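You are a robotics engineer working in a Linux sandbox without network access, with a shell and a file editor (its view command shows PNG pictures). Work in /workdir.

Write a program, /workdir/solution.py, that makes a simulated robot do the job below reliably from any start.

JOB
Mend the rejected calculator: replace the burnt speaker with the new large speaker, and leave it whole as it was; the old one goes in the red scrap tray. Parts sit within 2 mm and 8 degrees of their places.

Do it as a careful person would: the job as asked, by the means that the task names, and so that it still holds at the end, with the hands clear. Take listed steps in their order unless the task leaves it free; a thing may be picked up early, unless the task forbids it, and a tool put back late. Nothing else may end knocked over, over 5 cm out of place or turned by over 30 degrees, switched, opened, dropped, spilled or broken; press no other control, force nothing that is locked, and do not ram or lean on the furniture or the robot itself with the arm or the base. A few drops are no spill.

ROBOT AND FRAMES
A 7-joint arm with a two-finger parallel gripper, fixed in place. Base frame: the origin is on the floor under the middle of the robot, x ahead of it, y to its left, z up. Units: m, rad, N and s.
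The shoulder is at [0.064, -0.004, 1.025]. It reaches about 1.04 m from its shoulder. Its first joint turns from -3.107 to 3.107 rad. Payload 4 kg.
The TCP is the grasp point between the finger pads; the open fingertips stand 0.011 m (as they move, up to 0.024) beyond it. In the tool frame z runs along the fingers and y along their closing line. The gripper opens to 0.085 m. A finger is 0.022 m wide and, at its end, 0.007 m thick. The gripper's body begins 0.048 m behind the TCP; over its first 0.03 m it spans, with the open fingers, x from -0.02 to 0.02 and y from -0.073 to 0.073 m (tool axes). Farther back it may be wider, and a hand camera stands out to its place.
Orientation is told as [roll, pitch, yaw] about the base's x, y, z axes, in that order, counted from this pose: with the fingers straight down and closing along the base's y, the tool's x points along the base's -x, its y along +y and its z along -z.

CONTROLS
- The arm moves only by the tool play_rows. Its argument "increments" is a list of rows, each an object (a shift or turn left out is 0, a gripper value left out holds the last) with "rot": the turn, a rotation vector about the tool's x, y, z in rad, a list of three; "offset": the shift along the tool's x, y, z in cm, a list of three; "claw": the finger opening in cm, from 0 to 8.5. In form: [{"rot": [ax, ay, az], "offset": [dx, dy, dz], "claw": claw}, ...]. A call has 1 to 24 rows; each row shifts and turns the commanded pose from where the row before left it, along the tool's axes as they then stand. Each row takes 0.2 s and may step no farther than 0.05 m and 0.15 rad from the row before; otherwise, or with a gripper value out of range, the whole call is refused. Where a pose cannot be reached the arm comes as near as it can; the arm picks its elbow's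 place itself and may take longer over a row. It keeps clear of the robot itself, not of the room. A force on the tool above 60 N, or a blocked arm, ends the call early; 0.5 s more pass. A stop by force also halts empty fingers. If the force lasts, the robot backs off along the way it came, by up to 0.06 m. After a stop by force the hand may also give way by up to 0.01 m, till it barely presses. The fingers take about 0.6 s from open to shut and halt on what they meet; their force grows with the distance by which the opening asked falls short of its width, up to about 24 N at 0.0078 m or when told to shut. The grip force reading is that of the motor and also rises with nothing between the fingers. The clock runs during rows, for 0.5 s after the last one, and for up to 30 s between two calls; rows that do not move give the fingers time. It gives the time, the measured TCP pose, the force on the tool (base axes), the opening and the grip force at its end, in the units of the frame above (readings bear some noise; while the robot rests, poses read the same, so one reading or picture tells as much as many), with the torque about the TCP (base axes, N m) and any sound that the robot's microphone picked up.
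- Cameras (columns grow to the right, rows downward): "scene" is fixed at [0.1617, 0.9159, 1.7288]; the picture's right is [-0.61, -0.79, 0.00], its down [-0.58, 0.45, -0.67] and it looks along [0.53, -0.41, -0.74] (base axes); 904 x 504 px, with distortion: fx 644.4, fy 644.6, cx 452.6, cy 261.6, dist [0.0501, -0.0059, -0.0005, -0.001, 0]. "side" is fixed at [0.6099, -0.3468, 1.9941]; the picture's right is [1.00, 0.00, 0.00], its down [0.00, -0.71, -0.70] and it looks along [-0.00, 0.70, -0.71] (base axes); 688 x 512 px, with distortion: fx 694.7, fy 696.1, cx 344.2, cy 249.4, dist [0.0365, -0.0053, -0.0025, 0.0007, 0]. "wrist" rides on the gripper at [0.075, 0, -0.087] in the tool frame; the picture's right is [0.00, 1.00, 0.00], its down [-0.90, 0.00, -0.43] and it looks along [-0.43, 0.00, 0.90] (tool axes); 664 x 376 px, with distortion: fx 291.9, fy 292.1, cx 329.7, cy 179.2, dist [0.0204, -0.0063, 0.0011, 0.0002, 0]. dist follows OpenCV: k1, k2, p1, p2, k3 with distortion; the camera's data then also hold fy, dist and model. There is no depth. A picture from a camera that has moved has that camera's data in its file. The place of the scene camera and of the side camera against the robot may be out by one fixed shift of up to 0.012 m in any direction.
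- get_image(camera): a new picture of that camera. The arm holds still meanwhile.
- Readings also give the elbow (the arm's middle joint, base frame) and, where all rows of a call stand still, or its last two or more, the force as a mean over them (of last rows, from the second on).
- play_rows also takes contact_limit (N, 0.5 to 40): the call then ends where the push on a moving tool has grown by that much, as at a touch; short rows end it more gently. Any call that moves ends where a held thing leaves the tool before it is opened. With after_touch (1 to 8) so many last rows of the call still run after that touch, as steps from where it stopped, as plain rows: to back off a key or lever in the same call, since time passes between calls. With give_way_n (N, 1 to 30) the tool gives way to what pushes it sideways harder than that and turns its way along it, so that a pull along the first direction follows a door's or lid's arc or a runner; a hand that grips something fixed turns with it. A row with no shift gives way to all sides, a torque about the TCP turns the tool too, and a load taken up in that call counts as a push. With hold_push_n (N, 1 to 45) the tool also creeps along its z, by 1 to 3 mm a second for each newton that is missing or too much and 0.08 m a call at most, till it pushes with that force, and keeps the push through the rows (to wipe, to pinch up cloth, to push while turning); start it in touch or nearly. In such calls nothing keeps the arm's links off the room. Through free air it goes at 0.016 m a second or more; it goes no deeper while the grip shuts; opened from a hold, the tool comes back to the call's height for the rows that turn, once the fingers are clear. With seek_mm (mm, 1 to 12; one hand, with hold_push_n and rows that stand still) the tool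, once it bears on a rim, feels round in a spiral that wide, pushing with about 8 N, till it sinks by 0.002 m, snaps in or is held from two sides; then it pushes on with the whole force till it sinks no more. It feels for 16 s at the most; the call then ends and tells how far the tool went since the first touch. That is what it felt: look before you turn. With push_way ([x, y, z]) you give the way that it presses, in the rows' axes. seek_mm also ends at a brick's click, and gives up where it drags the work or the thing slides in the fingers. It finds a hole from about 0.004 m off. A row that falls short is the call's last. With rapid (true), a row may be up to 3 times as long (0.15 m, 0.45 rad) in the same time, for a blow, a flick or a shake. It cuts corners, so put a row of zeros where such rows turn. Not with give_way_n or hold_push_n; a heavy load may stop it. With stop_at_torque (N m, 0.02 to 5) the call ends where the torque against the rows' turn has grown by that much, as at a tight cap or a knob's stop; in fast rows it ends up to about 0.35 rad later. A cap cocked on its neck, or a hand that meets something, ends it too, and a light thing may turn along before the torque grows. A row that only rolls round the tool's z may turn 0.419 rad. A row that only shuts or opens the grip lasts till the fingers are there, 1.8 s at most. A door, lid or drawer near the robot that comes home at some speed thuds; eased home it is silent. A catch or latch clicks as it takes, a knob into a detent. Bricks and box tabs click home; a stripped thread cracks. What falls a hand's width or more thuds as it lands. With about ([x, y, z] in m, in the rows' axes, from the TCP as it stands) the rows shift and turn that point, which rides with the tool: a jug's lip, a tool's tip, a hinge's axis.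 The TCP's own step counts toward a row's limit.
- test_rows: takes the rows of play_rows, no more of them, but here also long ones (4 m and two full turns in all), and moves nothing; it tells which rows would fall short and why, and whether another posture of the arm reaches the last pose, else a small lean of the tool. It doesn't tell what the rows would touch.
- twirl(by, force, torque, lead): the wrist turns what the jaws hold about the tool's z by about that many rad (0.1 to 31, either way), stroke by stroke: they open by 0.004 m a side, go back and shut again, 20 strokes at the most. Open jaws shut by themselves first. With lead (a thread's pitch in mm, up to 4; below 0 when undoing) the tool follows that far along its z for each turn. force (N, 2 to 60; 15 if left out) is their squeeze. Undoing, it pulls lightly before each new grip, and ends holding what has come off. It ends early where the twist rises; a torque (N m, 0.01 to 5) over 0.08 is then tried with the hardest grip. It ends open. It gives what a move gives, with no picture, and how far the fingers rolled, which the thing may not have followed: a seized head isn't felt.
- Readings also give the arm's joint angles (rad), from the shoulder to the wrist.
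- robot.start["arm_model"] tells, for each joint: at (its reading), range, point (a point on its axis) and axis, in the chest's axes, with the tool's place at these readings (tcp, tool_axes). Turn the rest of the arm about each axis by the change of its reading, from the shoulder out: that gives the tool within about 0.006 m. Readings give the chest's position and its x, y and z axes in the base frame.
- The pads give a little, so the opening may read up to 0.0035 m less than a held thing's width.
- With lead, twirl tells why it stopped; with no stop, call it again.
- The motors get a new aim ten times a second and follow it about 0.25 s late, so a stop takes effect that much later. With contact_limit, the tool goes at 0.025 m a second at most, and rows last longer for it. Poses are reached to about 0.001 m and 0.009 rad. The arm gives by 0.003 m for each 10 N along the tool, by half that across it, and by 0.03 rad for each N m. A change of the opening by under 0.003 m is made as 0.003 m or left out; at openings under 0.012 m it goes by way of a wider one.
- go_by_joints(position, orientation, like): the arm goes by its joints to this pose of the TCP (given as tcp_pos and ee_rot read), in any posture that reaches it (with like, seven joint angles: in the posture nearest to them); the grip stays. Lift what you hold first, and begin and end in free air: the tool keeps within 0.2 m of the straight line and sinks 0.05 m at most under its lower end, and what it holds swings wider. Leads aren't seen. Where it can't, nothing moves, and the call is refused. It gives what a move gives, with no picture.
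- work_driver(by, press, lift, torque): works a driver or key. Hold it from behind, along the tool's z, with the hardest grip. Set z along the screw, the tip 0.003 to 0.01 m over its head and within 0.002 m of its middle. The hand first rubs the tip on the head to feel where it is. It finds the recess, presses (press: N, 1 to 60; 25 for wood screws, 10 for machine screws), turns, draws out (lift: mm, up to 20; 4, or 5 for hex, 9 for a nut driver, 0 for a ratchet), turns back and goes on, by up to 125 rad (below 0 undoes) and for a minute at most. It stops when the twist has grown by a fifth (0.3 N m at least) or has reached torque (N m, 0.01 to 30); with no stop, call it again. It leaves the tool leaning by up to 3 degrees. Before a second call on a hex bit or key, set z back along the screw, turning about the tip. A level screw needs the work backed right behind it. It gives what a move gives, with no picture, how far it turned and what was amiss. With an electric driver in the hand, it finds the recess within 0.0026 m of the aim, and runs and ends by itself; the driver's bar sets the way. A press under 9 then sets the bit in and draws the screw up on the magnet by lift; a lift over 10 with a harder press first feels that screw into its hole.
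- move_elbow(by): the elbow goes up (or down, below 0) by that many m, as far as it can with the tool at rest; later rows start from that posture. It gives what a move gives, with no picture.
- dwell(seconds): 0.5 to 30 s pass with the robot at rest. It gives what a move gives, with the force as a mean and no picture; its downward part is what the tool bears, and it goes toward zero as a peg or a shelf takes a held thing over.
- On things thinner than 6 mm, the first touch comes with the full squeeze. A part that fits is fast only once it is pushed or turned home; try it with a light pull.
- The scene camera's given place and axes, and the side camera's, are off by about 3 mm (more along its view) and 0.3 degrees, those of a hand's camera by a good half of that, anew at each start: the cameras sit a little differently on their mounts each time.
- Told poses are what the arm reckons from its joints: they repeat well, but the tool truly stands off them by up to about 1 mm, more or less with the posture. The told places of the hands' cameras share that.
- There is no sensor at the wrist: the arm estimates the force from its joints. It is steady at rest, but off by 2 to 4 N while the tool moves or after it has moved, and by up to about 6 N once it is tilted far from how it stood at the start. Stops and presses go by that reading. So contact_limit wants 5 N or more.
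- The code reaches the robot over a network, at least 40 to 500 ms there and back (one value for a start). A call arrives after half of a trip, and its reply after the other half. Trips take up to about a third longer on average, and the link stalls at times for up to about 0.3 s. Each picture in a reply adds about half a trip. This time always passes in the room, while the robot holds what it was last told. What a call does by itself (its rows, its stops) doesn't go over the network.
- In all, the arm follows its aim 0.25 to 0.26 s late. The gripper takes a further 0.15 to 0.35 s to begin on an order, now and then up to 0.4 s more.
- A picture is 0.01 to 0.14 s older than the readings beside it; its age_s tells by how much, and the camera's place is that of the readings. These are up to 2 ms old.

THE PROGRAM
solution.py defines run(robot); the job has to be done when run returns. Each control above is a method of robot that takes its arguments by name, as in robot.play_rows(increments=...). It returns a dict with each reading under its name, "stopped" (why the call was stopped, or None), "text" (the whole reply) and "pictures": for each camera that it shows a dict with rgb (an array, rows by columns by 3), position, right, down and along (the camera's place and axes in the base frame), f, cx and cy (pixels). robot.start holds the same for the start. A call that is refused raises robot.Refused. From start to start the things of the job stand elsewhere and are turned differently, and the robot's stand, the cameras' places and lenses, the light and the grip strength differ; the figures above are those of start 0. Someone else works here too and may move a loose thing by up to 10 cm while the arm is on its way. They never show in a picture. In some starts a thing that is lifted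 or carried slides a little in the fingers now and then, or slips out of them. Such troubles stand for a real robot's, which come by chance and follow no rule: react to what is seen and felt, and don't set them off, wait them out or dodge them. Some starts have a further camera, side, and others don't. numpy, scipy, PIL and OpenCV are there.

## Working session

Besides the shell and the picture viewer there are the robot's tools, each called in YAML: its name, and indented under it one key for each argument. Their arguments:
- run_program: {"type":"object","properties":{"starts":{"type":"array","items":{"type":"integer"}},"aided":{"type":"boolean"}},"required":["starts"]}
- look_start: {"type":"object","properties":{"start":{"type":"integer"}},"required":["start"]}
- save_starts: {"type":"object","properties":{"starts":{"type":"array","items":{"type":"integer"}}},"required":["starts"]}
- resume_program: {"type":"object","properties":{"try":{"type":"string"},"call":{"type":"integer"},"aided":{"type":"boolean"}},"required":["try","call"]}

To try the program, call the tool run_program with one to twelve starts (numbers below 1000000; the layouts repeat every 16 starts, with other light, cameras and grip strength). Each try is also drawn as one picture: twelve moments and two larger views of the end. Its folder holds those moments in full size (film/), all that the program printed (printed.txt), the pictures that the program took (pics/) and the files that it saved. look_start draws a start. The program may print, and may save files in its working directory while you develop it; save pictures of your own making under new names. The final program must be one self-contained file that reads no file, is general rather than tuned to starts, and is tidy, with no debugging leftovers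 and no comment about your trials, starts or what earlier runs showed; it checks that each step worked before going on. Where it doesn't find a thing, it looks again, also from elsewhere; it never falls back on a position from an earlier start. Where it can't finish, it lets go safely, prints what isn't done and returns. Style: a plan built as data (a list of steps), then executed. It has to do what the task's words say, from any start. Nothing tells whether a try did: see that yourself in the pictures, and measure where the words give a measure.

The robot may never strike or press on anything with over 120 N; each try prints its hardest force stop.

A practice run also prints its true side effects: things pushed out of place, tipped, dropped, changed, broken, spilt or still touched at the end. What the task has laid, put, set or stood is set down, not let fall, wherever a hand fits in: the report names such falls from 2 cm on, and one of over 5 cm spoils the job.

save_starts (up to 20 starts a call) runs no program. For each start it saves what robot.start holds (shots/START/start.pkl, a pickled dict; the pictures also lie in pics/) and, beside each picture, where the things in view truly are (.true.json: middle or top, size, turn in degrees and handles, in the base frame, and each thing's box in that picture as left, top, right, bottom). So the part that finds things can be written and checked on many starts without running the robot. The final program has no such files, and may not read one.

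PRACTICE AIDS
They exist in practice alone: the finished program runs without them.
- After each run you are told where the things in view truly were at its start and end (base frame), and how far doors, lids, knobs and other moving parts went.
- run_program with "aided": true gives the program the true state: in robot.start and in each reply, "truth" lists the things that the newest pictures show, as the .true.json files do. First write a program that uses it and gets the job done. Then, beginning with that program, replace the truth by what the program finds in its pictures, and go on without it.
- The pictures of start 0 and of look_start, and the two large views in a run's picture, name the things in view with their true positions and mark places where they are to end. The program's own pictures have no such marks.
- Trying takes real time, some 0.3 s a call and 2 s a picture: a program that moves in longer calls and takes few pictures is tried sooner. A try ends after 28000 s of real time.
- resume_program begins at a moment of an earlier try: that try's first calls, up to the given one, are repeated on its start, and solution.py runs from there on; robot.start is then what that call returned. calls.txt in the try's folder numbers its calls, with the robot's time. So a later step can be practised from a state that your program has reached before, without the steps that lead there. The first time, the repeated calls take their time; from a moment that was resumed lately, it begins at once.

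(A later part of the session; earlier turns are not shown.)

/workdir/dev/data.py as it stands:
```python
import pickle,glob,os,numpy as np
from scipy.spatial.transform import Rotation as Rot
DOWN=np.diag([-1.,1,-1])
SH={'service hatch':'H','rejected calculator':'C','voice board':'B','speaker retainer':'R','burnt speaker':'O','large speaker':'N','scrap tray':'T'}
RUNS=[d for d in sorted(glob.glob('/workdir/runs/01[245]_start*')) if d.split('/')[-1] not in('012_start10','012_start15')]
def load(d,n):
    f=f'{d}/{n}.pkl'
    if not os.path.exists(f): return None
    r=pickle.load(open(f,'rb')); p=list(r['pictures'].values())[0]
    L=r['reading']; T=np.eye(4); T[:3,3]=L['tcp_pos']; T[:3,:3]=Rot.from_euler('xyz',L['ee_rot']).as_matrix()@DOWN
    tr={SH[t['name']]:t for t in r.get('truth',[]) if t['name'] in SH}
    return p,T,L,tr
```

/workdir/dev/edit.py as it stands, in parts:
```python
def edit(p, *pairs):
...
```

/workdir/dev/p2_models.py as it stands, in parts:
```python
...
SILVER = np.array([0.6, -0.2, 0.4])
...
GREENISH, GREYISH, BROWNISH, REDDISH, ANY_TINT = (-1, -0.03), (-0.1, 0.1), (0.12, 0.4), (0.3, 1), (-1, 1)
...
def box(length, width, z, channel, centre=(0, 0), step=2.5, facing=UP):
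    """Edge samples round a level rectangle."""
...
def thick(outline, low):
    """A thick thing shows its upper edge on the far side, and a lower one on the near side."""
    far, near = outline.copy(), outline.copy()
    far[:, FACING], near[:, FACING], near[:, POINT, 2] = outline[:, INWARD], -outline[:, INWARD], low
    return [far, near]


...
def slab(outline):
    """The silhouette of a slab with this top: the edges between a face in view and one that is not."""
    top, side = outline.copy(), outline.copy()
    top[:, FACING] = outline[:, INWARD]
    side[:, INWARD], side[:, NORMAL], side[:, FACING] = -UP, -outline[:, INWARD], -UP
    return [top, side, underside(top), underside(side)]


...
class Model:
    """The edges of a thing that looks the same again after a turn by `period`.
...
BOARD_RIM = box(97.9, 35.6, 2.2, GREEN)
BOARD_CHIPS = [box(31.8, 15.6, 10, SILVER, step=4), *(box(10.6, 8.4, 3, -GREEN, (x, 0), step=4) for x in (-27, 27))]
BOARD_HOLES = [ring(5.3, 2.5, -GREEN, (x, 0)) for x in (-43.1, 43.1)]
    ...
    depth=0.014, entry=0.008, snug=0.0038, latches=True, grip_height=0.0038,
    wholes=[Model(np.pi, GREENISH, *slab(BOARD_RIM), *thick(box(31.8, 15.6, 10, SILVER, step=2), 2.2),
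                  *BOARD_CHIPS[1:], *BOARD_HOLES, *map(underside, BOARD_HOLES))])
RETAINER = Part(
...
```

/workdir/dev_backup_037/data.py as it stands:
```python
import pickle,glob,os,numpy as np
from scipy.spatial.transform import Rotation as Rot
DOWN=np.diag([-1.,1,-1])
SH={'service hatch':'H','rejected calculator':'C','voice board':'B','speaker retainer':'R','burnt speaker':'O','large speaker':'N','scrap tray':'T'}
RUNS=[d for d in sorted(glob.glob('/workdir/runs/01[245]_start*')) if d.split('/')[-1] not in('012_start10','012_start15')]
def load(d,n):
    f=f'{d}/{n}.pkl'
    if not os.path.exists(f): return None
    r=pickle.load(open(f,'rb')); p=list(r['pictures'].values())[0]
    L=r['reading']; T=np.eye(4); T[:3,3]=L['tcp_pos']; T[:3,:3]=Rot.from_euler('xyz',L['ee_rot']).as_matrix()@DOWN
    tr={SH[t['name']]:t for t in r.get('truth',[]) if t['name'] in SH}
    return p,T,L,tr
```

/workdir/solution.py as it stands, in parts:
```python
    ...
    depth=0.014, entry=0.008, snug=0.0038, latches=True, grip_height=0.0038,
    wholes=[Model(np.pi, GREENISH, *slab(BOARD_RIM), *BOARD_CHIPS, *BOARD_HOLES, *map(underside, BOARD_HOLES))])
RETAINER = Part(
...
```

```bash
cd /workdir; cat dev/u9.py; echo ------; cat dev/harness.py; echo ------; cat dev/x_drop2.py; echo -----; cat dev/x_drop.py; echo -----; cat dev/dsum2.py; echo ----; cat dev/summ.py; cat dev/edit.py; cat dev/build.sh
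```

```text
import sys
exec(open('/workdir/dev/lib.py').read())
import time,re
PART={p.name:p for p in (HATCH,BOARD,RETAINER,BURNT_SPEAKER,NEW_SPEAKER)}
class FakeRobot: pass
def fakejob(run,n):
    D=vload(run,n)[1]; j=Job.__new__(Job); r=FakeRobot(); r.start=pickle.load(open('/workdir/shots/1/start.pkl','rb'))
    Job.__init__(j,r); j.case=D['case']; TH={**PART,TRAY.name:TRAY}; j.places={TH[k]:p for k,p in D['places'].items()}
    m=next(m for m in range(3,20) if vload(run,m)[1]['step'].startswith('find the tray'))
    P=vload(run,m+3)[1]['places']
    j.bench=Bench(j.case,[vload(run,k)[0] for k in (m,m+1,m+2)],{TH[k]:P[k] for k in ('scrap tray','new speaker')}); return j
rel=lambda j,P:(lambda E:f"({E[0,3]*1e3:.0f},{E[1,3]*1e3:.0f},{E[2,3]*1e3:.0f} y{yaw_of(levelled(E))/DEG:.0f} t{tilt_of(E)/DEG:.0f})")(inv(j.case)@P)
def searches(pat,word='tumbled?'):
    for d in sorted(glob.glob('/workdir/runs/'+pat)):
        for l in open(d+'/log.txt'):
            w=l.split()
            if w[2]=='look': n=int(w[4])
            if w[2]==word: yield d.split('/')[-1],n
def part_of(D): return next(p for k,p in PART.items() if k in D['step'])
def views_of(run,n,k):
    VD=[vload(run,m) for m in range(n-k+1,n+1)]
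    for v,D in VD: v.case=D['case']
    return [v for v,_ in VD],VD[0][1]
------


# ================================================================ development harness
import os, time, traceback, pickle
np.set_printoptions(precision=1, suppress=True, linewidth=200)
_SH={'service hatch':HATCH,'rejected calculator':'C','voice board':BOARD,'speaker retainer':RETAINER,'burnt speaker':BURNT_SPEAKER,'large speaker':NEW_SPEAKER,'scrap tray':TRAY}
class _Log:
    job=None; n=0; pics=0; truth={}; f=None; t=0; step=''
def _say(*a): print(f'{_Log.n:3d} {_Log.t:6.1f}',*a,file=_Log.f); _Log.f.flush()
def _rel(P):
    j=_Log.job; C=j.case if j.case is not None else np.eye(4); E=inv(C)@P
    return f"({E[0,3]*1e3:.1f},{E[1,3]*1e3:.1f},{E[2,3]*1e3:.1f} y{yaw_of(E)/DEG:.1f} l{lean_of(E)[0]/DEG:.1f},{lean_of(E)[1]/DEG:.1f})"
def _true(th):
    t=_Log.truth.get(th)
    if t is None: return ''
    z=t['foot_top_z'][1] if th=='C' else t['centre'][2]-th.size[2]/2
    return f" TRUE{_rel(upright([*t['centre'][:2],z],np.radians(t['yaw'])))[:-10]} t{t.get('tilt')})"
class _Robot:
    def __init__(s,r): s.r=r; s.start=r.start; s.Refused=r.Refused
    def __getattr__(s,name):
        def call(**kw):
            if name=='play_rows' and 'SABOTAGE' in globals():
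                out=SABOTAGE(s.r,kw)
                if out is not None: return out
            out=getattr(s.r,name)(**kw); _Log.n+=1; _Log.t=out.get('t',_Log.t)
            if 'truth' in out and name=='get_image': _Log.truth={_SH[t['name']]:t for t in out['truth'] if t['name'] in _SH and 'centre' in t}
            return out
        return call
def _wrap(cls,name,after):
    old=getattr(cls,name)
    def new(self,*a,**k):
        r=old(self,*a,**k); after(self,r,*a,**k); return r
    setattr(cls,name,new)
_note=Arm.note
def _n(self,reading,aim):
    try: _note(self,reading,aim)
    finally:
        F=np.array(reading['contact_force'])
        _say('   arm',_rel(self.pose),f"lag {self.lag*1e3:.1f} F{F} op {reading['opening']*1e3:.1f} q7 {reading['joint angles'][6]:.2f} dev {wrapped(reading['joint angles'][6]-self.wrist_angle(self.pose)):.2f}",reading.get('heard',''),reading['stopped'] or '')
Arm.note=_n
_look=Arm.look
def _l(self,name='wrist'):
    pic=self.robot.get_image(camera=name)['pictures'][name]; v=self.view(name,pic); j=_Log.job
    _say('   look',name,_Log.pics)
    if SAVE: pickle.dump(dict(pic=pic,camera=v.camera,tool=v.tool,opening=v.opening,case=j.case,held=self.held,part=self.part and self.part.name,places={k.name:p for k,p in j.places.items()},truth={getattr(k,'name',k):t for k,t in _Log.truth.items()},step=_Log.step),open(f'v{_Log.pics}.pkl','wb'))
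    _Log.pics+=1; return v
Arm.look=_l
def _wrapf(name,after):
    old=globals()[name]
    def new(*a,**k):
        r=old(*a,**k); after(r,*a,**k); return r
    globals()[name]=new
_depth=[0]
_find=find
def find(*a,**k):
    _depth[0]+=1
    try: r=_find(*a,**k)
    finally: _depth[0]-=1
    _say(' find',_rel(r.pose),f'm {r.match:.2f} s {r.seen:.2f}'); return r
_wrapf('settle',lambda r,*a,**k: _depth[0] or _say(' settle',_rel(r.pose),f'm {r.match:.2f} s {r.seen:.2f}'))
_wrapf('find_shut_case',lambda r,*a,**k: _say(' case?',_rel(r.pose),f'm {r.match:.2f} s {r.seen:.2f}'))
_wrapf('fit_in_fingers',lambda r,p,v,g: _say(' infingers',p.name,_rel(r.pose),f'm {r.match:.2f} held',(inv(v.tool@HAND)@r.pose)[:3,3]*1e3,turn_of(inv(v.tool@HAND)@r.pose)/DEG,_true(p)))
_wrap(Job,'resight',lambda s,r,th: _say(' resight',th.name,r,_rel(s.places[th]),_true(th)))
_wrap(Job,'sight_case',lambda s,r,v: _Log.truth and _say(' case',_true('C')))
_wrap(Job,'has_come_out',lambda s,r,p: _say(' out',r))
_wrapf('fit',lambda r,m,*a,**k: m is CASE and _say(' casefit',_rel(r.pose),f'm {r.match:.2f} s {r.seen:.2f}'))
_wrap(Arm,'sink',lambda s,r,*a,**k: _say(' sink',round(r*1e3,1)))
_wrap(Job,'feel_height',lambda s,r: _say(' mount',(inv(s.arm.told_mount)@s.arm.mount)[:3,3]*1e3,turn_of(inv(s.arm.told_mount)@s.arm.mount)/DEG,'case z',round(s.case[2,3],4)))
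_perform=perform
def perform(job,step):
    _Log.job=job; _Log.step=step.text; _say('STEP',step.text)
    def action(job,*a):
        try: step.action(job,*a)
        except Exception as e: _say('EXC',type(e).__name__,e); raise
    _perform(job,Step(step.text,action,step.parts))
_run=run
SAVE=True
def run(robot):
    _Log.f=open('log.txt','w'); t0=time.process_time()
    _run(_Robot(robot)); print(f'calls {_Log.n} pics {_Log.pics} t {_Log.t:.0f} cpu {time.process_time()-t0:.0f}')
_ci=Job.close_in
def _c(s,p,g):
    _say(' grip',p.name,_rel(s.places[p]@g.hand),f'w {g.width*1e3:.0f} op {g.opening*1e3:.0f} {"plain" if g.plain else "odd"} {g.oddness:.2f} awk {s.awkwardness(p,s.places[p]@g.hand,g):.2f}'); _ci(s,p,g)
Job.close_in=_c
def _tum(r): return f'{_rel(levelled(r.pose))[:-10]} t{tilt_of(r.pose)/DEG:.0f} m {r.match:.2f} s {r.seen:.2f}'
_wrap(Job,'find_tumbled',lambda s,r,p,v,n,span: _say(' tumbled?' if span>0.1 else ' inspect',*map(_tum,r[:1]),_true(p)))
------

_rng=None; _done={}
DROPS={NEW_SPEAKER:2,RETAINER:3,BOARD:3,HATCH:2}
ATTEMPTS=40
_print=print
def print(*a,**k):
    if 'file' in k or str(a[0]).startswith(('Stopped','The calc','calls')): _print(*[str(x)[:70] if 'file' not in k else x for x in a],**k)
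def SABOTAGE(r,kw):
    global _rng
    j=_Log.job
    if _rng is None: _rng=np.random.default_rng(int(abs(r.start['pictures']['wrist']['rgb'].astype(int).sum())+SEED)%100000)
    if j is None or j.arm.part is None or not _Log.step.startswith('put') or not j.arm.grip.plain: return None
    rows=kw['increments']; p=j.arm.part
    if 'offset' not in rows[0] or _done.get(p,0)>=DROPS.get(p,0): return None
    T=j.arm.aim@HAND; way=[]
    for x in rows: T=T@motion(np.array(x['offset'])/100,x['rot']); way.append(T@HAND)
    if flat_distance(way[-1],j.case)>0.01 or way[-1][2,3]<j.case[2,3]+0.008 or j.arm.aim[2,3]<j.case[2,3]+0.008: return None
    _done[p]=_done.get(p,0)+1
    k=max(0,len(rows)-int(_rng.integers(2,8)))
    new=[dict(x) for x in rows]
    new[k]['claw']=j.arm.grip.width*100+1.0
    r.play_rows(increments=new)
    out=dict(r.play_rows(increments=[{'claw':0}])); out['stopped']='sabotage'
    tr=r.get_image(camera='wrist').get('truth',[])
    _Log.truth={_SH[t['name']]:t for t in tr if t['name'] in _SH and 'centre' in t}
    _say('SAB',p.name,k,len(rows),_true(p))
    return out
SEED=0
-----

_rng=None; _done={}
DROPS_PER_STEP=1
def SABOTAGE(r,kw):
    global _rng
    j=_Log.job
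    if _rng is None: _rng=np.random.default_rng(int(abs(r.start['pictures']['wrist']['rgb'].astype(int).sum())+SEED)%100000)
    if j is None or j.arm.part is None or j.arm.part in j.latched or not j.arm.grip.plain: return None
    rows=kw['increments']
    if 'offset' not in rows[0] or np.hypot(*rows[0]['offset'][:2])*len(rows)<8 or _done.get(_Log.step,0)>=DROPS_PER_STEP: return None
    _done[_Log.step]=_done.get(_Log.step,0)+1
    k=int(_rng.integers(0,max(1,len(rows)-2)))
    new=[dict(x) for x in rows[:k+3]]
    new[k]['claw']=j.arm.grip.width*100+1.0
    r.play_rows(increments=new)
    out=dict(r.play_rows(increments=[{'claw':0}])); out['stopped']='sabotage'
    p=j.arm.part; tr=r.get_image(camera='scene').get('truth',[])
    _Log.truth={_SH[t['name']]:t for t in tr if t['name'] in _SH and 'centre' in t}
    _say('SAB',p.name,k,len(rows),_true(p))
    return out
SEED=0
-----
import sys,re,glob
sh=lambda s: re.sub(r'\.\d(?=[,) ])|\sl ','',s)
for d in sorted(sum([glob.glob('/workdir/runs/'+a) for a in sys.argv[1:]],[])):
    L=open(d+'/log.txt').read().splitlines(); print(d.split('/')[-1], 'OK' if 'whole again' in open(d+'/printed.txt').read() else 'FAILED'); cur=None
    for l in L+['0 0 STEP']:
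        w=l.split()
        if len(w)<3: continue
        if w[2] in('STEP','SAB'):
            if cur and len(cur)>3: print('  ',' '.join(cur)[:330])
            elif cur: print('  ',cur[0][:3],'easy',end='')
            cur=None
            if w[2]=='SAB': cur=[w[3][:3],sh(l[l.find('TRUE')+4:]) if 'TRUE' in l else '?']; first=True
        elif cur is not None:
            if w[2]=='look' and first: cur.append('v'+w[4]); first=False
            elif w[2]=='inspect':
                m=re.search(r' t(\d+) m (\S+)',l); t=re.search(r'TRUE.* t(\d+)',l); cur.append(f"i{m and m[1]}/{t and t[1]}:{m and m[2][2:]}")
            elif w[2]=='EXC' and w[3] not in('Moved',) and not (w[3]=='Dropped' and len(cur)<3): cur.append(f'!{w[0]}'+('DROP' if w[3]=='Dropped' else '_'.join(w[4:8])[-14:]))
            elif w[2]=='grip' and (w[-4]=='odd' or float(w[-1])>0.6): cur.append(f"{'G' if w[-4]=='odd' else 'g'}{w[-7]}({w[-3][:3]},{w[-1][:3]})")
    print()
----
import sys,re,glob
for d in sorted(sum([glob.glob('/workdir/runs/'+a) for a in sys.argv[1:]],[])):
    L=open(d+'/log.txt').read().splitlines(); out=[]; cf=[]; st=''
    for l in L:
        w=l.split()
        if len(w)<3: continue
        if w[2]=='STEP':
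            st=' '.join(w[3:]); k={'take the h':'H','take the v':'B','take the r':'R','lay the bu':'S','put the ne':'n','put the re':'r','put the vo':'b','put the ha':'h'}.get(st[:10])
            if st=='take the hand away': k=None
            if k: out.append('|'+k)
        elif w[2]=='sink': out.append(w[3])
        elif w[2]=='out' and w[3]!='True': out.append('NOTOUT')
        elif w[2]=='EXC': out.append('EXC:'+w[3])
        elif w[2]=='resight' and 'False' in w: out.append('moved')
        elif w[2]=='find' and 'find the' not in st: out.append('f'+w[-3])
        elif w[2]=='casefit': cf.append(float(w[-3]))
    print(d.split('/')[-1],' '.join(out))
def edit(p, *pairs):
    p='/workdir/dev/'+p; s=open(p).read()
    for a,b in pairs:
        if isinstance(a,tuple):
            assert s.count(a[0])==1,(p,a[0],s.count(a[0]))
            i=s.index(a[0]); j=s.index(a[1],i) if a[1] else len(s); s=s[:i]+b+s[j:]
        else:
            assert s.count(a)==1,(p,a,s.count(a)); s=s.replace(a,b)
    open(p,'w').write(s)
#!/bin/bash
cd /workdir/dev; cat p[0-9]_*.py > ../solution.py
for f in "$@"; do cat $f >> ../solution.py; done
python3 -c "import ast;ast.parse(open('/workdir/solution.py').read())" && wc -l ../solution.py
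```

```bash
cd /workdir; ls dev; ls runs | tail -30; cat dev/lib.py; cat dev/x_turn.py
```

```text
aided.py
build.sh
cal.pkl
data.py
dsum.py
dsum2.py
e1.py
e2.py
e3.py
e4.py
e5.py
e6.py
e7.py
e8.py
e9.py
edit.py
geo.py
harness.py
inhand.py
lib.py
mkset.py
mont.py
old
p1_geometry.py
p2_models.py
p3_vision.py
p4_bench.py
p5_arm.py
p6_job.py
p7_plan.py
seeds.pkl
summ.py
t1.py
t10.py
t11.py
t12.py
t13.py
t14.py
t15.py
t16.py
t17.py
t18.py
t19.py
t2.py
t20.py
t21.py
t22.py
t23.py
t24.py
t25.py
t26.py
t27.py
t28.py
t29.py
t3.py
t30.py
t31.py
t32.py
t33.py
t34.py
t35.py
t4.py
t5.py
t6.py
t7.py
t8.py
t9.py
tumbleset.pkl
u1.py
u2.py
u3.py
u4.py
u5.py
u6.py
u7.py
u8.py
u9.py
window.py
x_drop.py
x_drop2.py
x_flip.py
x_jump.py
x_resume.py
x_small.py
x_turn.py
x_unlatch.py
xlib.py
037_start146
037_start147
037_start148
037_start149
037_start150
037_start151
037_start152
037_start153
037_start154
037_start155
037_start156
037_start157
038_start0
038_start1
038_start11
038_start12
038_start2
038_start3
038_start4
038_start5
038_start6
038_start7
038_start8
038_start9
039_start0
039_start1
039_start2
039_start3
039_start5
039_start8
import glob,sys
sys.path.insert(0,'/workdir/dev')
for f in sorted(glob.glob('/workdir/dev/p[0-9]_*.py')): exec(compile(open(f).read(),f,'exec'))
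from data import *
np.set_printoptions(precision=2,suppress=True,linewidth=200)
_s=pickle.load(open('/workdir/shots/1/start.pkl','rb'))
_T=motion(_s['tcp_pos']); _T[:3,:3]=Rot.from_euler('xyz',_s['ee_rot']).as_matrix()@DOWN
MOUNT=np.linalg.inv(_T)@camera_pose(_s['pictures']['wrist'])
def view(d,n,err=np.eye(4)):
    r=load(d,n)
    if r is None: return None,None
    p,T,L,tr=r; c=camera_pose(p); v=View(p,c@err,c@np.linalg.inv(MOUNT),L['opening']); v.raw=p['rgb']; return v,tr
def tpose(t,top=False): return upright([*t['centre'][:2],t['foot_top_z'][1 if top else 0]],np.radians(t['yaw']))
def topdown(v,T,z,ur,vr,res):
    U,V=np.meshgrid(np.arange(ur[0],ur[1]+res/2,res),np.arange(vr[1],vr[0]-res/2,-res))
    c,ok=v.sample(carry(T,np.stack([U,V,U*0+z],-1)*MM)); return c,ok
def draw(v,items,sc=2,mask=False):
    im=cv2.resize(v.raw[:,:,::-1],None,fx=sc,fy=sc,interpolation=cv2.INTER_CUBIC); im=(255*(im/255.)**0.75).astype(np.uint8)
    if mask:
        U,V=np.meshgrid(np.arange(im.shape[1]),np.arange(im.shape[0])); px=(np.stack([U,V],-1)+0.5)/sc-0.5
        loc=np.concatenate([(px-v.centre)/v.focal,np.ones(U.shape+(1,))],-1)*0.3
        m=v.shows(loc,px).astype(np.uint8); im[cv2.morphologyEx(m,cv2.MORPH_GRADIENT,np.ones((2,2)))>0]=(255,0,255)
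    for model,T in items:
        pl=np.linalg.inv(v.camera)@T; px=v.pixels(carry(pl,model.points)); sh,e,n,st=v.edges(model,pl,2)
        for a,s,b,w in zip(px,sh,e,st):
            if s: cv2.circle(im,tuple(np.round(((a+0.5)*sc-0.5)*16).astype(int)),20,(0,255,255) if w>0.5 and np.linalg.norm(a-b)<1 else (0,0,255),-1,cv2.LINE_AA,4)
    return im
def sheet(ims,cols,name='z'):
    ims=list(ims); h=max(i.shape[0] for i in ims); w=max(i.shape[1] for i in ims)
    ims=[np.pad(i,((0,h-i.shape[0]),(0,w-i.shape[1]),(0,0))) for i in ims]
    while len(ims)%cols: ims.append(ims[0]*0)
    cv2.imwrite(f'/workdir/pics/{name}.png',np.vstack([np.hstack(ims[i:i+cols]) for i in range(0,len(ims),cols)]))

TH={'H':HATCH,'B':BOARD,'R':RETAINER,'O':BURNT_SPEAKER,'N':NEW_SPEAKER,'T':TRAY}
def moved(pose,shift): return motion(shift)@pose
def vload(run,n):
    D=pickle.load(open(f'/workdir/runs/{run}/v{n}.pkl','rb')); v=View(D['pic'],D['camera'],D['tool'],D['opening']); v.raw=D['pic']['rgb']; return v,D
def vall(pat):
    import os,re
    for d in sorted(glob.glob('/workdir/runs/'+pat)):
        for n in range(len(glob.glob(d+'/v*.pkl'))): yield os.path.basename(d),n
def crop(v,im,T,r,sc):
    c=(v.pixels(carry(inv(v.camera),T[:3,3]))*sc).astype(int); c=np.clip(c,0,np.array(im.shape[1::-1])); im=np.pad(im,((r,r),(r,r),(0,0))); return im[c[1]:c[1]+2*r,c[0]:c[0]+2*r].copy()

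def _topple(job,part):
    if getattr(job,'toppled',None) is part: return
    job.toppled=part; arm=job.arm
    job.take_tumbled(part,Upset(16,2,(-10,3.8,0),(0,0,0)))
    spot=upright(job.places[part][:3,3],0); spot=spun(spot,arm.bearing(spot)+135*DEG)
    hand=spot@motion((-0.03,0,0.062),(0,94*DEG,0))
    job.travel(raised(spot,0.13)); arm.move(raised(hand,0.07)); arm.move(hand,step=0.01); arm.set_fingers(0.06)
    arm.move(motion(spot[:3,:3]@(0.06,0,0.01))@hand,step=0.01); arm.move(raised(arm.aim,0.07)); arm.move(raised(spot,0.13)); arm.look()
    _say('SAB',part.name,_true(part))
PLAN.insert(6,Step('topple board',_topple,(BOARD,)))
PLAN[7:]=[Step('put the voice board back',Job.put_in,(BOARD,))]
ATTEMPTS=6
```

```bash
cd /workdir; python3 - <<'E'
exec(open('/workdir/dev/edit.py').read())
edit('p2_models.py',("""    wholes=[Model(np.pi, GREENISH, *slab(BOARD_RIM), *thick(box(31.8, 15.6, 10, SILVER, step=2), 2.2),
                  *BOARD_CHIPS[1:], *BOARD_HOLES, *map(underside, BOARD_HOLES))])""","""    wholes=[Model(np.pi, GREENISH, *slab(BOARD_RIM), *BOARD_CHIPS, *BOARD_HOLES, *map(underside, BOARD_HOLES))])"""))
E
cat dev/u8.py; python3 dev/dsum2.py '039*'; grep -h "inspect\|tumbled?" runs/039*/log.txt | cut -c1-170
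```

```text
ARGS=sys.argv if 'sys' in dir() else None
import sys
ARG=sys.argv.pop()
exec(open('/workdir/dev/u6.py').read())
class FakeRobot: pass
def fakejob(run,n,part):
    D=vload(run,n)[1]; j=Job.__new__(Job); r=FakeRobot(); r.start=pickle.load(open('/workdir/shots/1/start.pkl','rb'))
    Job.__init__(j,r); j.case=D['case']; TH={**PART,TRAY.name:TRAY}; j.places={TH[k]:p for k,p in D['places'].items()}
    j.bench=Bench(j.case,[vload(run,m)[0] for m in (n-2,n-1,n)],j.places); return j
rel=lambda j,P:(lambda E:f"({E[0,3]*1e3:.0f},{E[1,3]*1e3:.0f},{E[2,3]*1e3:.0f} y{yaw_of(E)/DEG:.0f})")(inv(j.case)@P)
for i in eval(ARG):
    part,views,D,near,t=load_case(i); j=fakejob(*S[i][:2],part)
    s=fit_tumbled(part,views,motion(t['centre'],(0,0,t['yaw']*DEG)) if t else SEEDS[i][0][0] if i==53 else SEEDS[i][1][0])
    j.places[part]=footing(part,s.pose)
    for j.attempt in range(2):
        t0=time.time(); u=j.plan_pinch(part,inv(j.places[part])@s.pose); g=u.grips[0]; H=j.places[part]@g.hand
        print(i,part.name[:3],rel(j,levelled(s.pose)),f't{tilt_of(s.pose)/DEG:.0f} hand',rel(j,H),'up in hand',np.round(inv(H)[:3,2],1),'top',np.round((inv(H)@s.pose)[:3,2],1),f'w{g.width*1e3:.0f} odd {g.oddness:.1f} awk {j.awkwardness(part,H,g):.1f} {time.time()-t0:.0f}s',flush=True)
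039_start0 FAILED
   new (114,-79,-39 y-36  t180) v31 i174/180:83 G36(0.0,0.2) i130/130:88 G36(0.0,0.1)
   new easy   ret (38,-16,-9 y-11  t31) v65 i32/31:89 G29(0.6,0.0)
   ret ? v72 i61/None:47 i161/None:42 i98/None:27 !349ner_is_nowhere

039_start1 OK
   new easy   new easy   ret (-36,13,-4 y-12  t16) v45 i16/16:92 G29(0.7,0.0)
   ret ? v52 g28(0.0,0.6)
   ret easy   voi easy   voi easy   voi easy   hat easy   hat easy
039_start2 FAILED
   new easy   new (19,-18,-25 y145  t140) v35 i133/140:76 G31(0.6,0.1) i129/130:89 G35(0.6,0.1) i175/180:78 G36(0.0,0.1) i129/130:90 G36(0.0,0.0)
   ret (-40,15,-7 y-25  t35) v84 i144/35:85 G30(0.6,0.0)
   ret (-9,18,-21 y0  t38) v91 i110/None:51 G12(0.8,0.4) !435ped_in_row_10: i0/None:00 !467a_place_is_out

039_start3 OK
   new easy   new (32,-12,-26 y-173  t149) v37 i148/149:77 G11(2.7,0.0)
   ret easy   ret (0,6,-20 y-1  t26) v59 i28/26:89 G15(1.7,0.0)
   ret (-0,2,-20 y3  t26) v66 i152/26:85 G29(1.0,0.0) i90/90:75 G68(0.0,0.6)
   voi easy   voi easy   voi easy   hat easy   hat easy
039_start5 FAILED
   new easy   new easy   ret (-38,15,-8 y-20t29) v143 i30/29:90 G30(0.7,0.0) g28(0.0,0.7)
   ret (-0,-4,-18 y-9t25) v150 i156/25:80 G30(0.6,0.0)
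   ret (28,-11,-5 y-34t165) v157 g28(0.0,1.8) !582tainer_did_not !618tainer_did_not G68(1.0,0.8) G68(0.0,0.1) i89/90:64 G68(0.0,0.7) !738tainer_did_not !757tainer_did_not G68(1.0,0.8) G68(0.0,0.1) i90/90:70 G68(0.0,0.7) !876tainer_did_not !896tainer_did_not G68(1.0,0.8) G68(0.0,0.1) i90/90:67 G68(0.0,0.7) !1014tainer_did_not !1051t

039_start8 OK
   new easy   new easy   ret (40,-17,-9 y-6  t31) v42 i149/31:78 G29(0.6,0.0) !192pped_in_row_4:
   ret easy   ret (-1,15,-22 y5  t37) v53 i141/37:76 G69(1.0,0.1) !246pped_in_row_3: !251hing_is_in_the !304tainer_did_not !344tainer_did_not
   voi easy   voi (3,20,-19 y-0  t39) v78 i47/39:54 G14(1.5,0.1)
   voi easy   hat easy   hat easy
146  190.5  tumbled? (114.5,-78.7,-21.5 y-167.6  t171 m 0.98 s 0.48 (-253.1,-18.8,-34.9 y21.5  t161 m 0.39 s 0.44
152  211.8  inspect (113.9,-79.2,-24.1 y133.3  t174 m 0.83 s 0.49  TRUE(114.4,-79.2,-39.1 y-36.0  t180)
190  279.9  tumbled? (276.4,-79.0,-22.5 y-144.8  t129 m 0.83 s 0.49
196  301.5  inspect (276.4,-79.1,-23.0 y-147.3  t130 m 0.88 s 0.49  TRUE(273.5,-74.3,-35.1 y-78.0  t130)
278  430.4  inspect (42.0,-16.6,-8.4 y168.9  t32 m 0.89 s 0.71  TRUE(38.8,-16.2,-9.1 y-11.0  t31)
325  528.8  tumbled? (14.5,215.8,-21.7 y4.3  t133 m 0.68 s 0.60 (-171.4,-8.9,-33.1 y178.7  t174 m 0.49 s 0.65
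334  561.2  inspect (18.0,213.5,-33.7 y-173.9  t61 m 0.47 s 0.71 
342  580.5  inspect (-169.9,-10.8,-30.8 y-179.9  t161 m 0.42 s 0.71 
349  596.4  inspect (-166.2,-61.3,-8.0 y-91.3  t98 m 0.27 s 0.65 
197  263.1  inspect (-37.3,13.7,-6.0 y-12.4  t16 m 0.92 s 0.71  TRUE(-36.4,13.4,-4.8 y-12.2  t16)
167  205.3  tumbled? (15.5,-14.1,-10.5 y26.1  t133 m 0.86 s 0.49
173  229.9  inspect (15.6,-13.9,-10.3 y33.9  t133 m 0.76 s 0.49  TRUE(19.2,-18.7,-25.0 y145.0  t140)
207  300.3  tumbled? (156.2,-68.4,-23.2 y-42.0  t129 m 0.79 s 0.49 (164.6,-72.3,19.7 y160.4  t142 m 0.11 s 0.49
213  326.1  inspect (156.1,-68.4,-22.7 y-26.0  t129 m 0.89 s 0.49  TRUE(155.0,-73.7,-35.0 y93.0  t130)
250  395.5  tumbled? (159.2,-87.2,-23.4 y-134.0  t171 m 0.95 s 0.49 (138.4,-83.3,6.4 y-15.9  t166 m 0.17 s 0.49
256  425.0  inspect (158.8,-87.3,-24.2 y106.2  t175 m 0.78 s 0.49  TRUE(159.2,-86.5,-39.0 y101.0  t180)
293  491.7  tumbled? (162.4,-76.7,-23.1 y-4.2  t129 m 0.89 s 0.49 (175.7,-80.6,35.9 y50.6  t147 m 0.12 s 0.49
299  511.5  inspect (162.7,-76.3,-22.4 y-130.9  t129 m 0.90 s 0.49  TRUE(159.2,-72.3,-35.0 y82.0  t130)
373  613.8  inspect (-38.8,16.8,2.9 y-24.9  t144 m 0.85 s 0.71  TRUE(-40.9,15.9,-7.0 y-25.0  t35)
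420  716.7  tumbled? (10.8,227.9,-35.7 y5.6  t126 m 0.79 s 0.46 (23.6,220.0,-25.6 y5.7  t133 m 0.67 s 0.71
430  750.8  inspect (10.7,223.8,-34.9 y10.0  t110 m 0.51 s 0.49 
445  788.9  inspect (10.7,223.8,-57.4 y96.2  t0 m 0.00 s 0.00 
466  845.1  tumbled? (-35.8,519.3,13.6 y141.0  t155 m 0.71 s 0.62 (-6.6,-55.9,17.3 y-180.0  t98 m 0.56 s 0.71
170  232.3  tumbled? (33.1,-15.8,-11.6 y143.8  t147 m 0.84 s 0.49
176  260.9  inspect (32.5,-15.7,-11.4 y-160.4  t148 m 0.77 s 0.48  TRUE(32.5,-12.6,-26.2 y-173.9  t149)
290  424.1  inspect (0.8,4.3,-18.8 y177.8  t28 m 0.89 s 0.71  TRUE(0.7,6.5,-20.2 y-1.9  t26)
330  505.2  inspect (0.4,6.3,-9.6 y2.7  t152 m 0.85 s 0.71  TRUE(-0.0,2.9,-20.2 y3.1  t26)
368  593.5  tumbled? (177.0,-84.7,-23.9 y-37.6  t89 m 0.73 s 0.71 (0.3,-54.4,5.7 y-0.2  t162 m 0.51 s 0.63
374  622.9  inspect (170.4,-92.9,-24.8 y142.3  t90 m 0.75 s 0.65  TRUE(173.3,-89.5,-31.2 y-37.9  t90)
130  168.5  inspect (2.2,3.7,-36.0 y42.2 l t0 m 0.00 s 0.00  TRUE(-0.9,0.8,-28.3 y-48.1 l t0)
147  196.7  inspect (1.9,3.3,-36.0 y42.4 l t0 m 0.00 s 0.00  TRUE(-0.9,0.8,-28.3 y-48.1 l t0)
159  218.5  inspect (3.2,4.6,-40.0 y42.2 l t0 m 0.00 s 0.00  TRUE(-0.9,0.8,-28.3 y-48.1 l t0)
176  246.3  inspect (1.9,3.2,-36.0 y42.3 l t0 m 0.00 s 0.00  TRUE(-0.9,0.8,-28.3 y-48.1 l t0)
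188  268.0  inspect (3.4,4.9,-40.0 y42.0 l t0 m 0.00 s 0.00  TRUE(-0.9,0.8,-28.3 y-48.1 l t0)
205  295.3  inspect (2.0,3.3,-36.0 y42.3 l t0 m 0.00 s 0.00  TRUE(-0.9,0.8,-28.3 y-48.1 l t0)
222  323.8  inspect (2.0,3.3,-36.0 y42.2 l t0 m 0.00 s 0.00  TRUE(-0.9,0.8,-28.3 y-48.1 l t0)
239  351.9  inspect (1.9,3.4,-36.0 y42.1 l t0 m 0.00 s 0.00  TRUE(-0.9,0.8,-28.3 y-48.1 l t0)
256  380.5  inspect (2.0,3.4,-36.0 y42.5 l t0 m 0.00 s 0.00  TRUE(-0.9,0.8,-28.3 y-48.1 l t0)
273  408.9  inspect (2.1,3.3,-36.0 y42.1 l t0 m 0.00 s 0.00  TRUE(-0.9,0.8,-28.3 y-48.1 l t0)
290  437.1  inspect (2.3,3.6,-36.0 y42.6 l t0 m 0.00 s 0.00  TRUE(-0.9,0.8,-28.3 y-48.1 l t0)
307  465.1  inspect (2.0,3.4,-36.0 y42.1 l t0 m 0.00 s 0.00  TRUE(-0.9,0.8,-28.3 y-48.1 l t0)
324  492.9  inspect (3.3,4.8,-40.0 y42.0 l t0 m 0.00 s 0.00  TRUE(-0.9,0.8,-28.3 y-48.1 l t0)
341  520.2  inspect (2.2,3.6,-36.0 y42.6 l t0 m 0.00 s 0.00  TRUE(-0.9,0.8,-28.3 y-48.1 l t0)
358  547.5  inspect (1.9,3.4,-36.0 y42.3 l t0 m 0.00 s 0.00  TRUE(-0.9,0.8,-28.3 y-48.1 l t0)
370  569.3  inspect (3.4,4.4,-40.0 y42.0 l t0 m 0.00 s 0.00  TRUE(-0.9,0.8,-28.3 y-48.1 l t0)
387  597.4  inspect (2.2,3.5,-36.0 y42.1 l t0 m 0.00 s 0.00  TRUE(-0.9,0.8,-28.3 y-48.1 l t0)
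479  725.2  inspect (-41.0,15.6,-8.4 y-19.7 l t30 m 0.90 s 0.71  TRUE(-38.3,15.7,-8.3 y-20.1 l t29)
518  800.9  inspect (0.5,-6.5,-9.7 y171.4 l t156 m 0.80 s 0.71  TRUE(-0.2,-4.2,-18.3 y-9.1 l t25)
683 1056.8  tumbled? (165.2,-68.9,-23.8 y34.6 l t89 m 0.67 s 0.68 (87.2,-40.5,-40.8 y-90.0 l t30 m 0.67 s 0.39
689 1084.3  inspect (165.1,-69.1,-25.0 y34.8 l t89 m 0.64 s 0.71  TRUE(168.0,-72.3,-29.3 y-145.1 l t90)
822 1283.8  tumbled? (165.2,-69.4,-24.5 y34.6 l t89 m 0.68 s 0.69 (81.9,-40.3,-31.9 y89.9 l t151 m 0.66 s 0.41
828 1308.5  inspect (165.1,-69.3,-24.6 y34.8 l t90 m 0.70 s 0.71  TRUE(167.3,-73.0,-29.3 y-145.1 l t90)
959 1520.7  tumbled? (164.6,-68.2,-24.4 y35.4 l t89 m 0.67 s 0.69 (86.6,-40.3,-40.9 y89.9 l t27 m 0.64 s 0.41
965 1555.4  inspect (164.8,-68.1,-24.1 y35.5 l t90 m 0.67 s 0.71  TRUE(167.3,-71.6,-29.3 y35.9 l t90)
1115 1794.9  tumbled? (164.2,-67.6,-24.6 y34.8 l t89 m 0.67 s 0.69 (86.7,-40.4,-39.9 y89.9 l t26 m 0.66 s 0.42
1121 1828.0  inspect (164.2,-67.3,-24.8 y34.9 l t89 m 0.67 s 0.71  TRUE(166.6,-70.9,-29.3 y34.9 l t90)
1256 2043.3  tumbled? (165.1,-68.2,-24.1 y34.4 l t89 m 0.67 s 0.69 (81.8,-40.3,-31.9 y-90.1 l t152 m 0.64 s 0.41
1262 2074.2  inspect (164.8,-68.3,-25.4 y34.8 l t89 m 0.65 s 0.71  TRUE(168.0,-72.3,-29.3 y-145.1 l t90)
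1397 2292.0  tumbled? (163.6,-66.9,-24.2 y35.4 l t89 m 0.67 s 0.69 (82.0,-40.5,-30.8 y90.0 l t154 m 0.69 s 0.39
1403 2321.0  inspect (163.8,-66.8,-25.3 y35.7 l t89 m 0.65 s 0.71  TRUE(166.6,-70.9,-29.3 y35.9 l t90)
1553 2555.7  tumbled? (165.4,-69.1,-24.6 y35.7 l t89 m 0.68 s 0.69 (86.8,-40.5,-41.0 y-90.1 l t28 m 0.64 s 0.41
1559 2585.7  inspect (165.3,-68.9,-25.3 y35.7 l t89 m 0.65 s 0.71  TRUE(168.0,-72.3,-29.3 y35.9 l t90)
183  244.1  inspect (36.6,-17.2,0.2 y-5.8  t149 m 0.78 s 0.71  TRUE(40.7,-17.4,-9.1 y-6.0  t31)
238  344.7  inspect (-3.1,19.2,-12.9 y4.5  t141 m 0.76 s 0.66  TRUE(-1.0,15.9,-22.1 y5.0  t37)
416  605.9  tumbled? (1.3,17.9,-17.3 y0.0  t132 m 0.61 s 0.54 (1.9,0.9,-24.4 y-179.9  t137 m 0.36 s 0.28
422  633.4  inspect (1.4,16.4,-18.0 y179.9  t47 m 0.54 s 0.75  TRUE(3.2,20.1,-19.1 y-0.0  t39)
```

```bash
cd /workdir; awk '$1>=100 && $1<=150' runs/039_start5/log.txt | cut -c1-190 | head -120
```

```text
100  121.4    arm (-216.1,62.4,25.7 y-89.8 l-1.3,-0.0) lag 0.3 F[-2.9  0.8  0.9] op 28.9 q7 -0.39 dev 0.05  
101  124.7    arm (0.6,0.0,25.3 y0.1 l-0.1,-0.0) lag 0.3 F[-1.4  1.   0. ] op 28.9 q7 1.31 dev -0.12  
102  124.7    look wrist 22
102  124.7  settle (0.4,1.5,-30.0 y0.1 l-0.0,-0.0) m 0.89 s 0.96
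102  124.7  resight burnt speaker True (0.4,1.5,-30.0 y0.1 l-0.0,-0.0)  TRUE(-0.2,1.5,-28.3 y-0.1 l t0)
103  126.9    arm (0.7,1.3,-5.7 y-0.0 l-0.1,-0.1) lag -0.4 F[-1.5  0.   0.4] op 28.9 q7 1.30 dev -0.12  
104  126.9    look wrist 23
104  126.9  settle (0.9,1.5,-30.0 y-0.0 l-0.0,-0.0) m 0.86 s 0.88
104  126.9  resight burnt speaker True (0.9,1.5,-30.0 y-0.0 l-0.0,-0.0)  TRUE(-0.2,1.5,-28.3 y-0.1 l t0)
104  126.9  grip burnt speaker (0.9,1.5,-25.3 y-0.0 l-0.0,-0.0) w 18 op 29 plain 0.00 awk 0.00
105  128.7    arm (0.7,1.5,-25.0 y-0.0 l-0.1,-0.1) lag 0.3 F[-1.6  1.4  0.7] op 28.9 q7 1.30 dev -0.13  
106  130.3    arm (0.4,1.2,-24.3 y-0.0 l-0.1,-0.0) lag 0.8 F[-1.9  0.   3.5] op 17.9 q7 1.30 dev -0.13  
107  131.7    arm (0.6,2.1,17.7 y-0.0 l-0.0,-0.0) lag 0.0 F[-2.5  0.3 -0.3] op 17.9 q7 1.30 dev -0.12  
108  132.9    arm (89.3,-8.9,18.0 y6.0 l0.2,0.1) lag 0.0 F[-2.5  2.2  2. ] op 0.0 q7 1.54 dev -0.15  stopped in row 4: the held thing left the tool; the commanded pose is now the measured on
108  132.9 EXC Dropped the burnt speaker slipped out of the fingers
109  134.0    arm (89.1,-8.5,25.2 y5.9 l0.2,0.1) lag 0.2 F[-1.7 -0.2  0.9] op 0.0 q7 1.54 dev -0.15  
110  135.4    arm (89.2,-8.6,25.2 y5.9 l0.2,0.1) lag 0.1 F[-2.1 -0.5  0.7] op 28.9 q7 1.54 dev -0.15  
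111  136.4    arm (89.2,-9.0,36.6 y5.9 l0.2,0.1) lag -0.4 F[-2.3  1.   0.8] op 28.9 q7 1.54 dev -0.15  
112  137.4    arm (89.2,-9.0,36.5 y5.9 l0.2,0.1) lag -0.5 F[-2.3  1.   0.7] op 28.9 q7 1.54 dev -0.15  
113  137.4    look wrist 24
113  137.4  settle (97.0,-7.9,0.0 y7.4 l-0.0,-0.0) m 0.00 s 0.88
113  137.4  find (139.4,-80.5,-40.0 y46.3 l-0.0,-0.0) m 0.00 s 0.92
114  139.9    arm (89.1,-8.9,36.6 y5.9 l0.2,0.1) lag -0.2 F[-2.2  0.9  0.7] op 85.1 q7 1.54 dev -0.15  
115  140.9    arm (90.2,-8.8,45.0 y5.9 l0.2,0.1) lag 0.0 F[-1.4  1.2  0.6] op 85.1 q7 1.54 dev -0.14  
116  142.3    arm (90.2,-9.7,90.0 y24.1 l0.0,-0.1) lag 0.0 F[-3.3  1.7 -0.3] op 85.1 q7 1.83 dev -0.18  
117  142.3    look wrist 25
117  142.3  find (-1.8,1.9,-36.0 y61.8 l-0.0,-0.0) m 0.47 s 1.00
118  148.2    arm (90.4,-9.0,90.1 y-91.0 l0.1,0.1) lag 0.1 F[-1.5  1.1 -1.1] op 85.1 q7 0.08 dev 0.08  
119  148.2    look wrist 26
119  148.2  find (-1.6,0.1,-30.0 y42.2 l-0.0,-0.0) m 0.96 s 0.95
119  148.2  resight burnt speaker False (-1.6,0.1,-30.0 y42.2 l-0.0,-0.0)  TRUE(-0.9,0.8,-28.3 y-48.1 l t0)
119  148.2 EXC Moved the burnt speaker is not where it was
120  151.6    arm (90.3,-8.9,90.1 y-90.9 l0.1,0.1) lag 0.1 F[-1.4  1.  -1.1] op 28.9 q7 0.08 dev 0.08  
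121  155.8    arm (-1.8,0.8,25.4 y42.1 l0.1,-0.2) lag 0.4 F[-1.7 -0.2  0. ] op 28.9 q7 1.89 dev -0.26  
122  155.8    look wrist 27
122  155.8  settle (2.2,3.7,-36.0 y42.2 l-0.0,-0.0) m 0.70 s 0.96
122  155.8  find (2.2,3.7,-36.0 y132.2 l-0.0,-0.0) m 0.72 s 0.96
122  155.8  resight burnt speaker False (2.2,3.7,-36.0 y42.2 l-0.0,-0.0)  TRUE(-0.9,0.8,-28.3 y-48.1 l t0)
122  155.8 EXC Moved the burnt speaker is not where it was
123  158.2    arm (-1.8,0.7,25.3 y42.0 l0.0,-0.2) lag 0.1 F[-1.7 -0.1 -0.2] op 85.1 q7 1.89 dev -0.26  
124  159.2    arm (-2.1,0.7,45.6 y42.0 l-0.0,0.1) lag 0.6 F[-1.1  0.4  1.1] op 85.1 q7 1.91 dev -0.25  
125  160.5    arm (2.3,3.2,49.8 y33.1 l-0.1,0.1) lag -0.2 F[-0.7  1.6  0.1] op 85.1 q7 1.78 dev -0.22  
126  160.5    look wrist 28
127  164.5    arm (2.5,3.5,50.0 y-81.8 l0.1,0.2) lag 0.0 F[-1.8  1.9  0.7] op 85.1 q7 0.06 dev 0.06  
128  164.5    look wrist 29
129  168.5    arm (2.0,3.4,49.7 y162.7 l-0.1,0.1) lag -0.3 F[-1.6  1.  -0.3] op 85.1 q7 -1.68 dev 0.34  
130  168.5    look wrist 30
130  168.5  inspect (2.2,3.7,-36.0 y42.2 l t0 m 0.00 s 0.00  TRUE(-0.9,0.8,-28.3 y-48.1 l t0)
131  170.1    arm (2.2,3.5,49.7 y162.7 l-0.1,0.1) lag -0.1 F[-1.2  1.2 -0.2] op 28.5 q7 -1.68 dev 0.34  
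132  175.6    arm (2.3,3.1,30.7 y-5.5 l0.2,-0.0) lag 0.7 F[-0.6  0.9 -0.4] op 28.5 q7 1.19 dev -0.15  
133  177.6    arm (2.0,3.6,26.0 y42.1 l-0.0,-0.0) lag 1.0 F[-1.8  1.5  0.3] op 28.5 q7 1.90 dev -0.26  
134  177.6    look wrist 31
134  177.6  settle (1.8,3.2,-36.0 y42.2 l-0.0,-0.0) m 0.70 s 0.96
134  177.6  find (1.8,3.2,-36.0 y132.1 l-0.0,-0.0) m 0.72 s 0.96
134  177.6  resight burnt speaker True (1.8,3.2,-36.0 y42.2 l-0.0,-0.0)  TRUE(-0.9,0.8,-28.3 y-48.1 l t0)
135  180.6    arm (2.0,3.0,-11.2 y42.1 l-0.0,-0.0) lag 0.1 F[-0.3  1.7  0.6] op 28.5 q7 1.88 dev -0.28  
136  180.6    look wrist 32
136  180.6  settle (0.3,1.8,-30.0 y42.3 l-0.0,-0.0) m 0.80 s 0.86
136  180.6  find (0.3,1.8,-30.0 y42.3 l-0.0,-0.0) m 0.81 s 0.86
136  180.6  resight burnt speaker False (0.3,1.8,-30.0 y42.3 l-0.0,-0.0)  TRUE(-0.9,0.8,-28.3 y-48.1 l t0)
136  180.6 EXC Moved the burnt speaker is not where it was
137  182.6    arm (1.8,3.2,25.8 y42.0 l-0.0,-0.0) lag 0.8 F[-2.1  0.4  1. ] op 28.5 q7 1.90 dev -0.27  
138  183.6    arm (0.3,1.6,25.5 y42.1 l-0.0,-0.0) lag 0.5 F[-1.8 -0.5  0.1] op 28.5 q7 1.89 dev -0.27  
139  183.6    look wrist 33
139  183.6  settle (1.9,3.3,-36.0 y42.4 l-0.0,-0.0) m 0.71 s 0.96
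139  183.6  find (1.9,3.3,-36.0 y132.0 l-0.0,-0.0) m 0.71 s 0.96
139  183.6  resight burnt speaker False (1.9,3.3,-36.0 y42.4 l-0.0,-0.0)  TRUE(-0.9,0.8,-28.3 y-48.1 l t0)
139  183.6 EXC Moved the burnt speaker is not where it was
140  186.5    arm (0.4,1.6,25.5 y42.1 l-0.0,-0.0) lag 0.2 F[-1.8 -0.7  0.3] op 84.7 q7 1.89 dev -0.27  
141  187.5    arm (0.2,2.3,44.8 y42.0 l0.1,-0.0) lag -0.2 F[-1.   1.9  0.8] op 84.7 q7 1.90 dev -0.26  
142  188.7    arm (1.8,3.1,49.8 y33.0 l-0.0,-0.0) lag -0.2 F[-1.9  1.9  0. ] op 84.7 q7 1.77 dev -0.23  
143  188.7    look wrist 34
144  192.7    arm (1.9,3.4,49.9 y-82.0 l0.1,0.2) lag -0.1 F[-2.2  0.5  0.8] op 84.7 q7 0.05 dev 0.05  
145  192.7    look wrist 35
146  196.7    arm (2.1,2.8,49.4 y163.1 l0.2,0.2) lag -0.6 F[-1.5  1.6  1.2] op 84.7 q7 -1.68 dev 0.33  
147  196.7    look wrist 36
147  196.7  inspect (1.9,3.3,-36.0 y42.4 l t0 m 0.00 s 0.00  TRUE(-0.9,0.8,-28.3 y-48.1 l t0)
148  198.7    arm (2.0,2.8,49.4 y163.1 l0.2,0.2) lag -0.3 F[-1.8  1.6  1.2] op 29.3 q7 -1.68 dev 0.33  
149  204.1    arm (2.3,3.3,30.1 y-5.9 l0.2,-0.0) lag 0.2 F[-0.9  1.6  0.3] op 29.3 q7 1.17 dev -0.15  
150  206.1    arm (2.1,3.1,26.0 y42.2 l0.1,-0.1) lag 1.0 F[-3.2  0.8 -0.4] op 29.3 q7 1.90 dev -0.27  
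```

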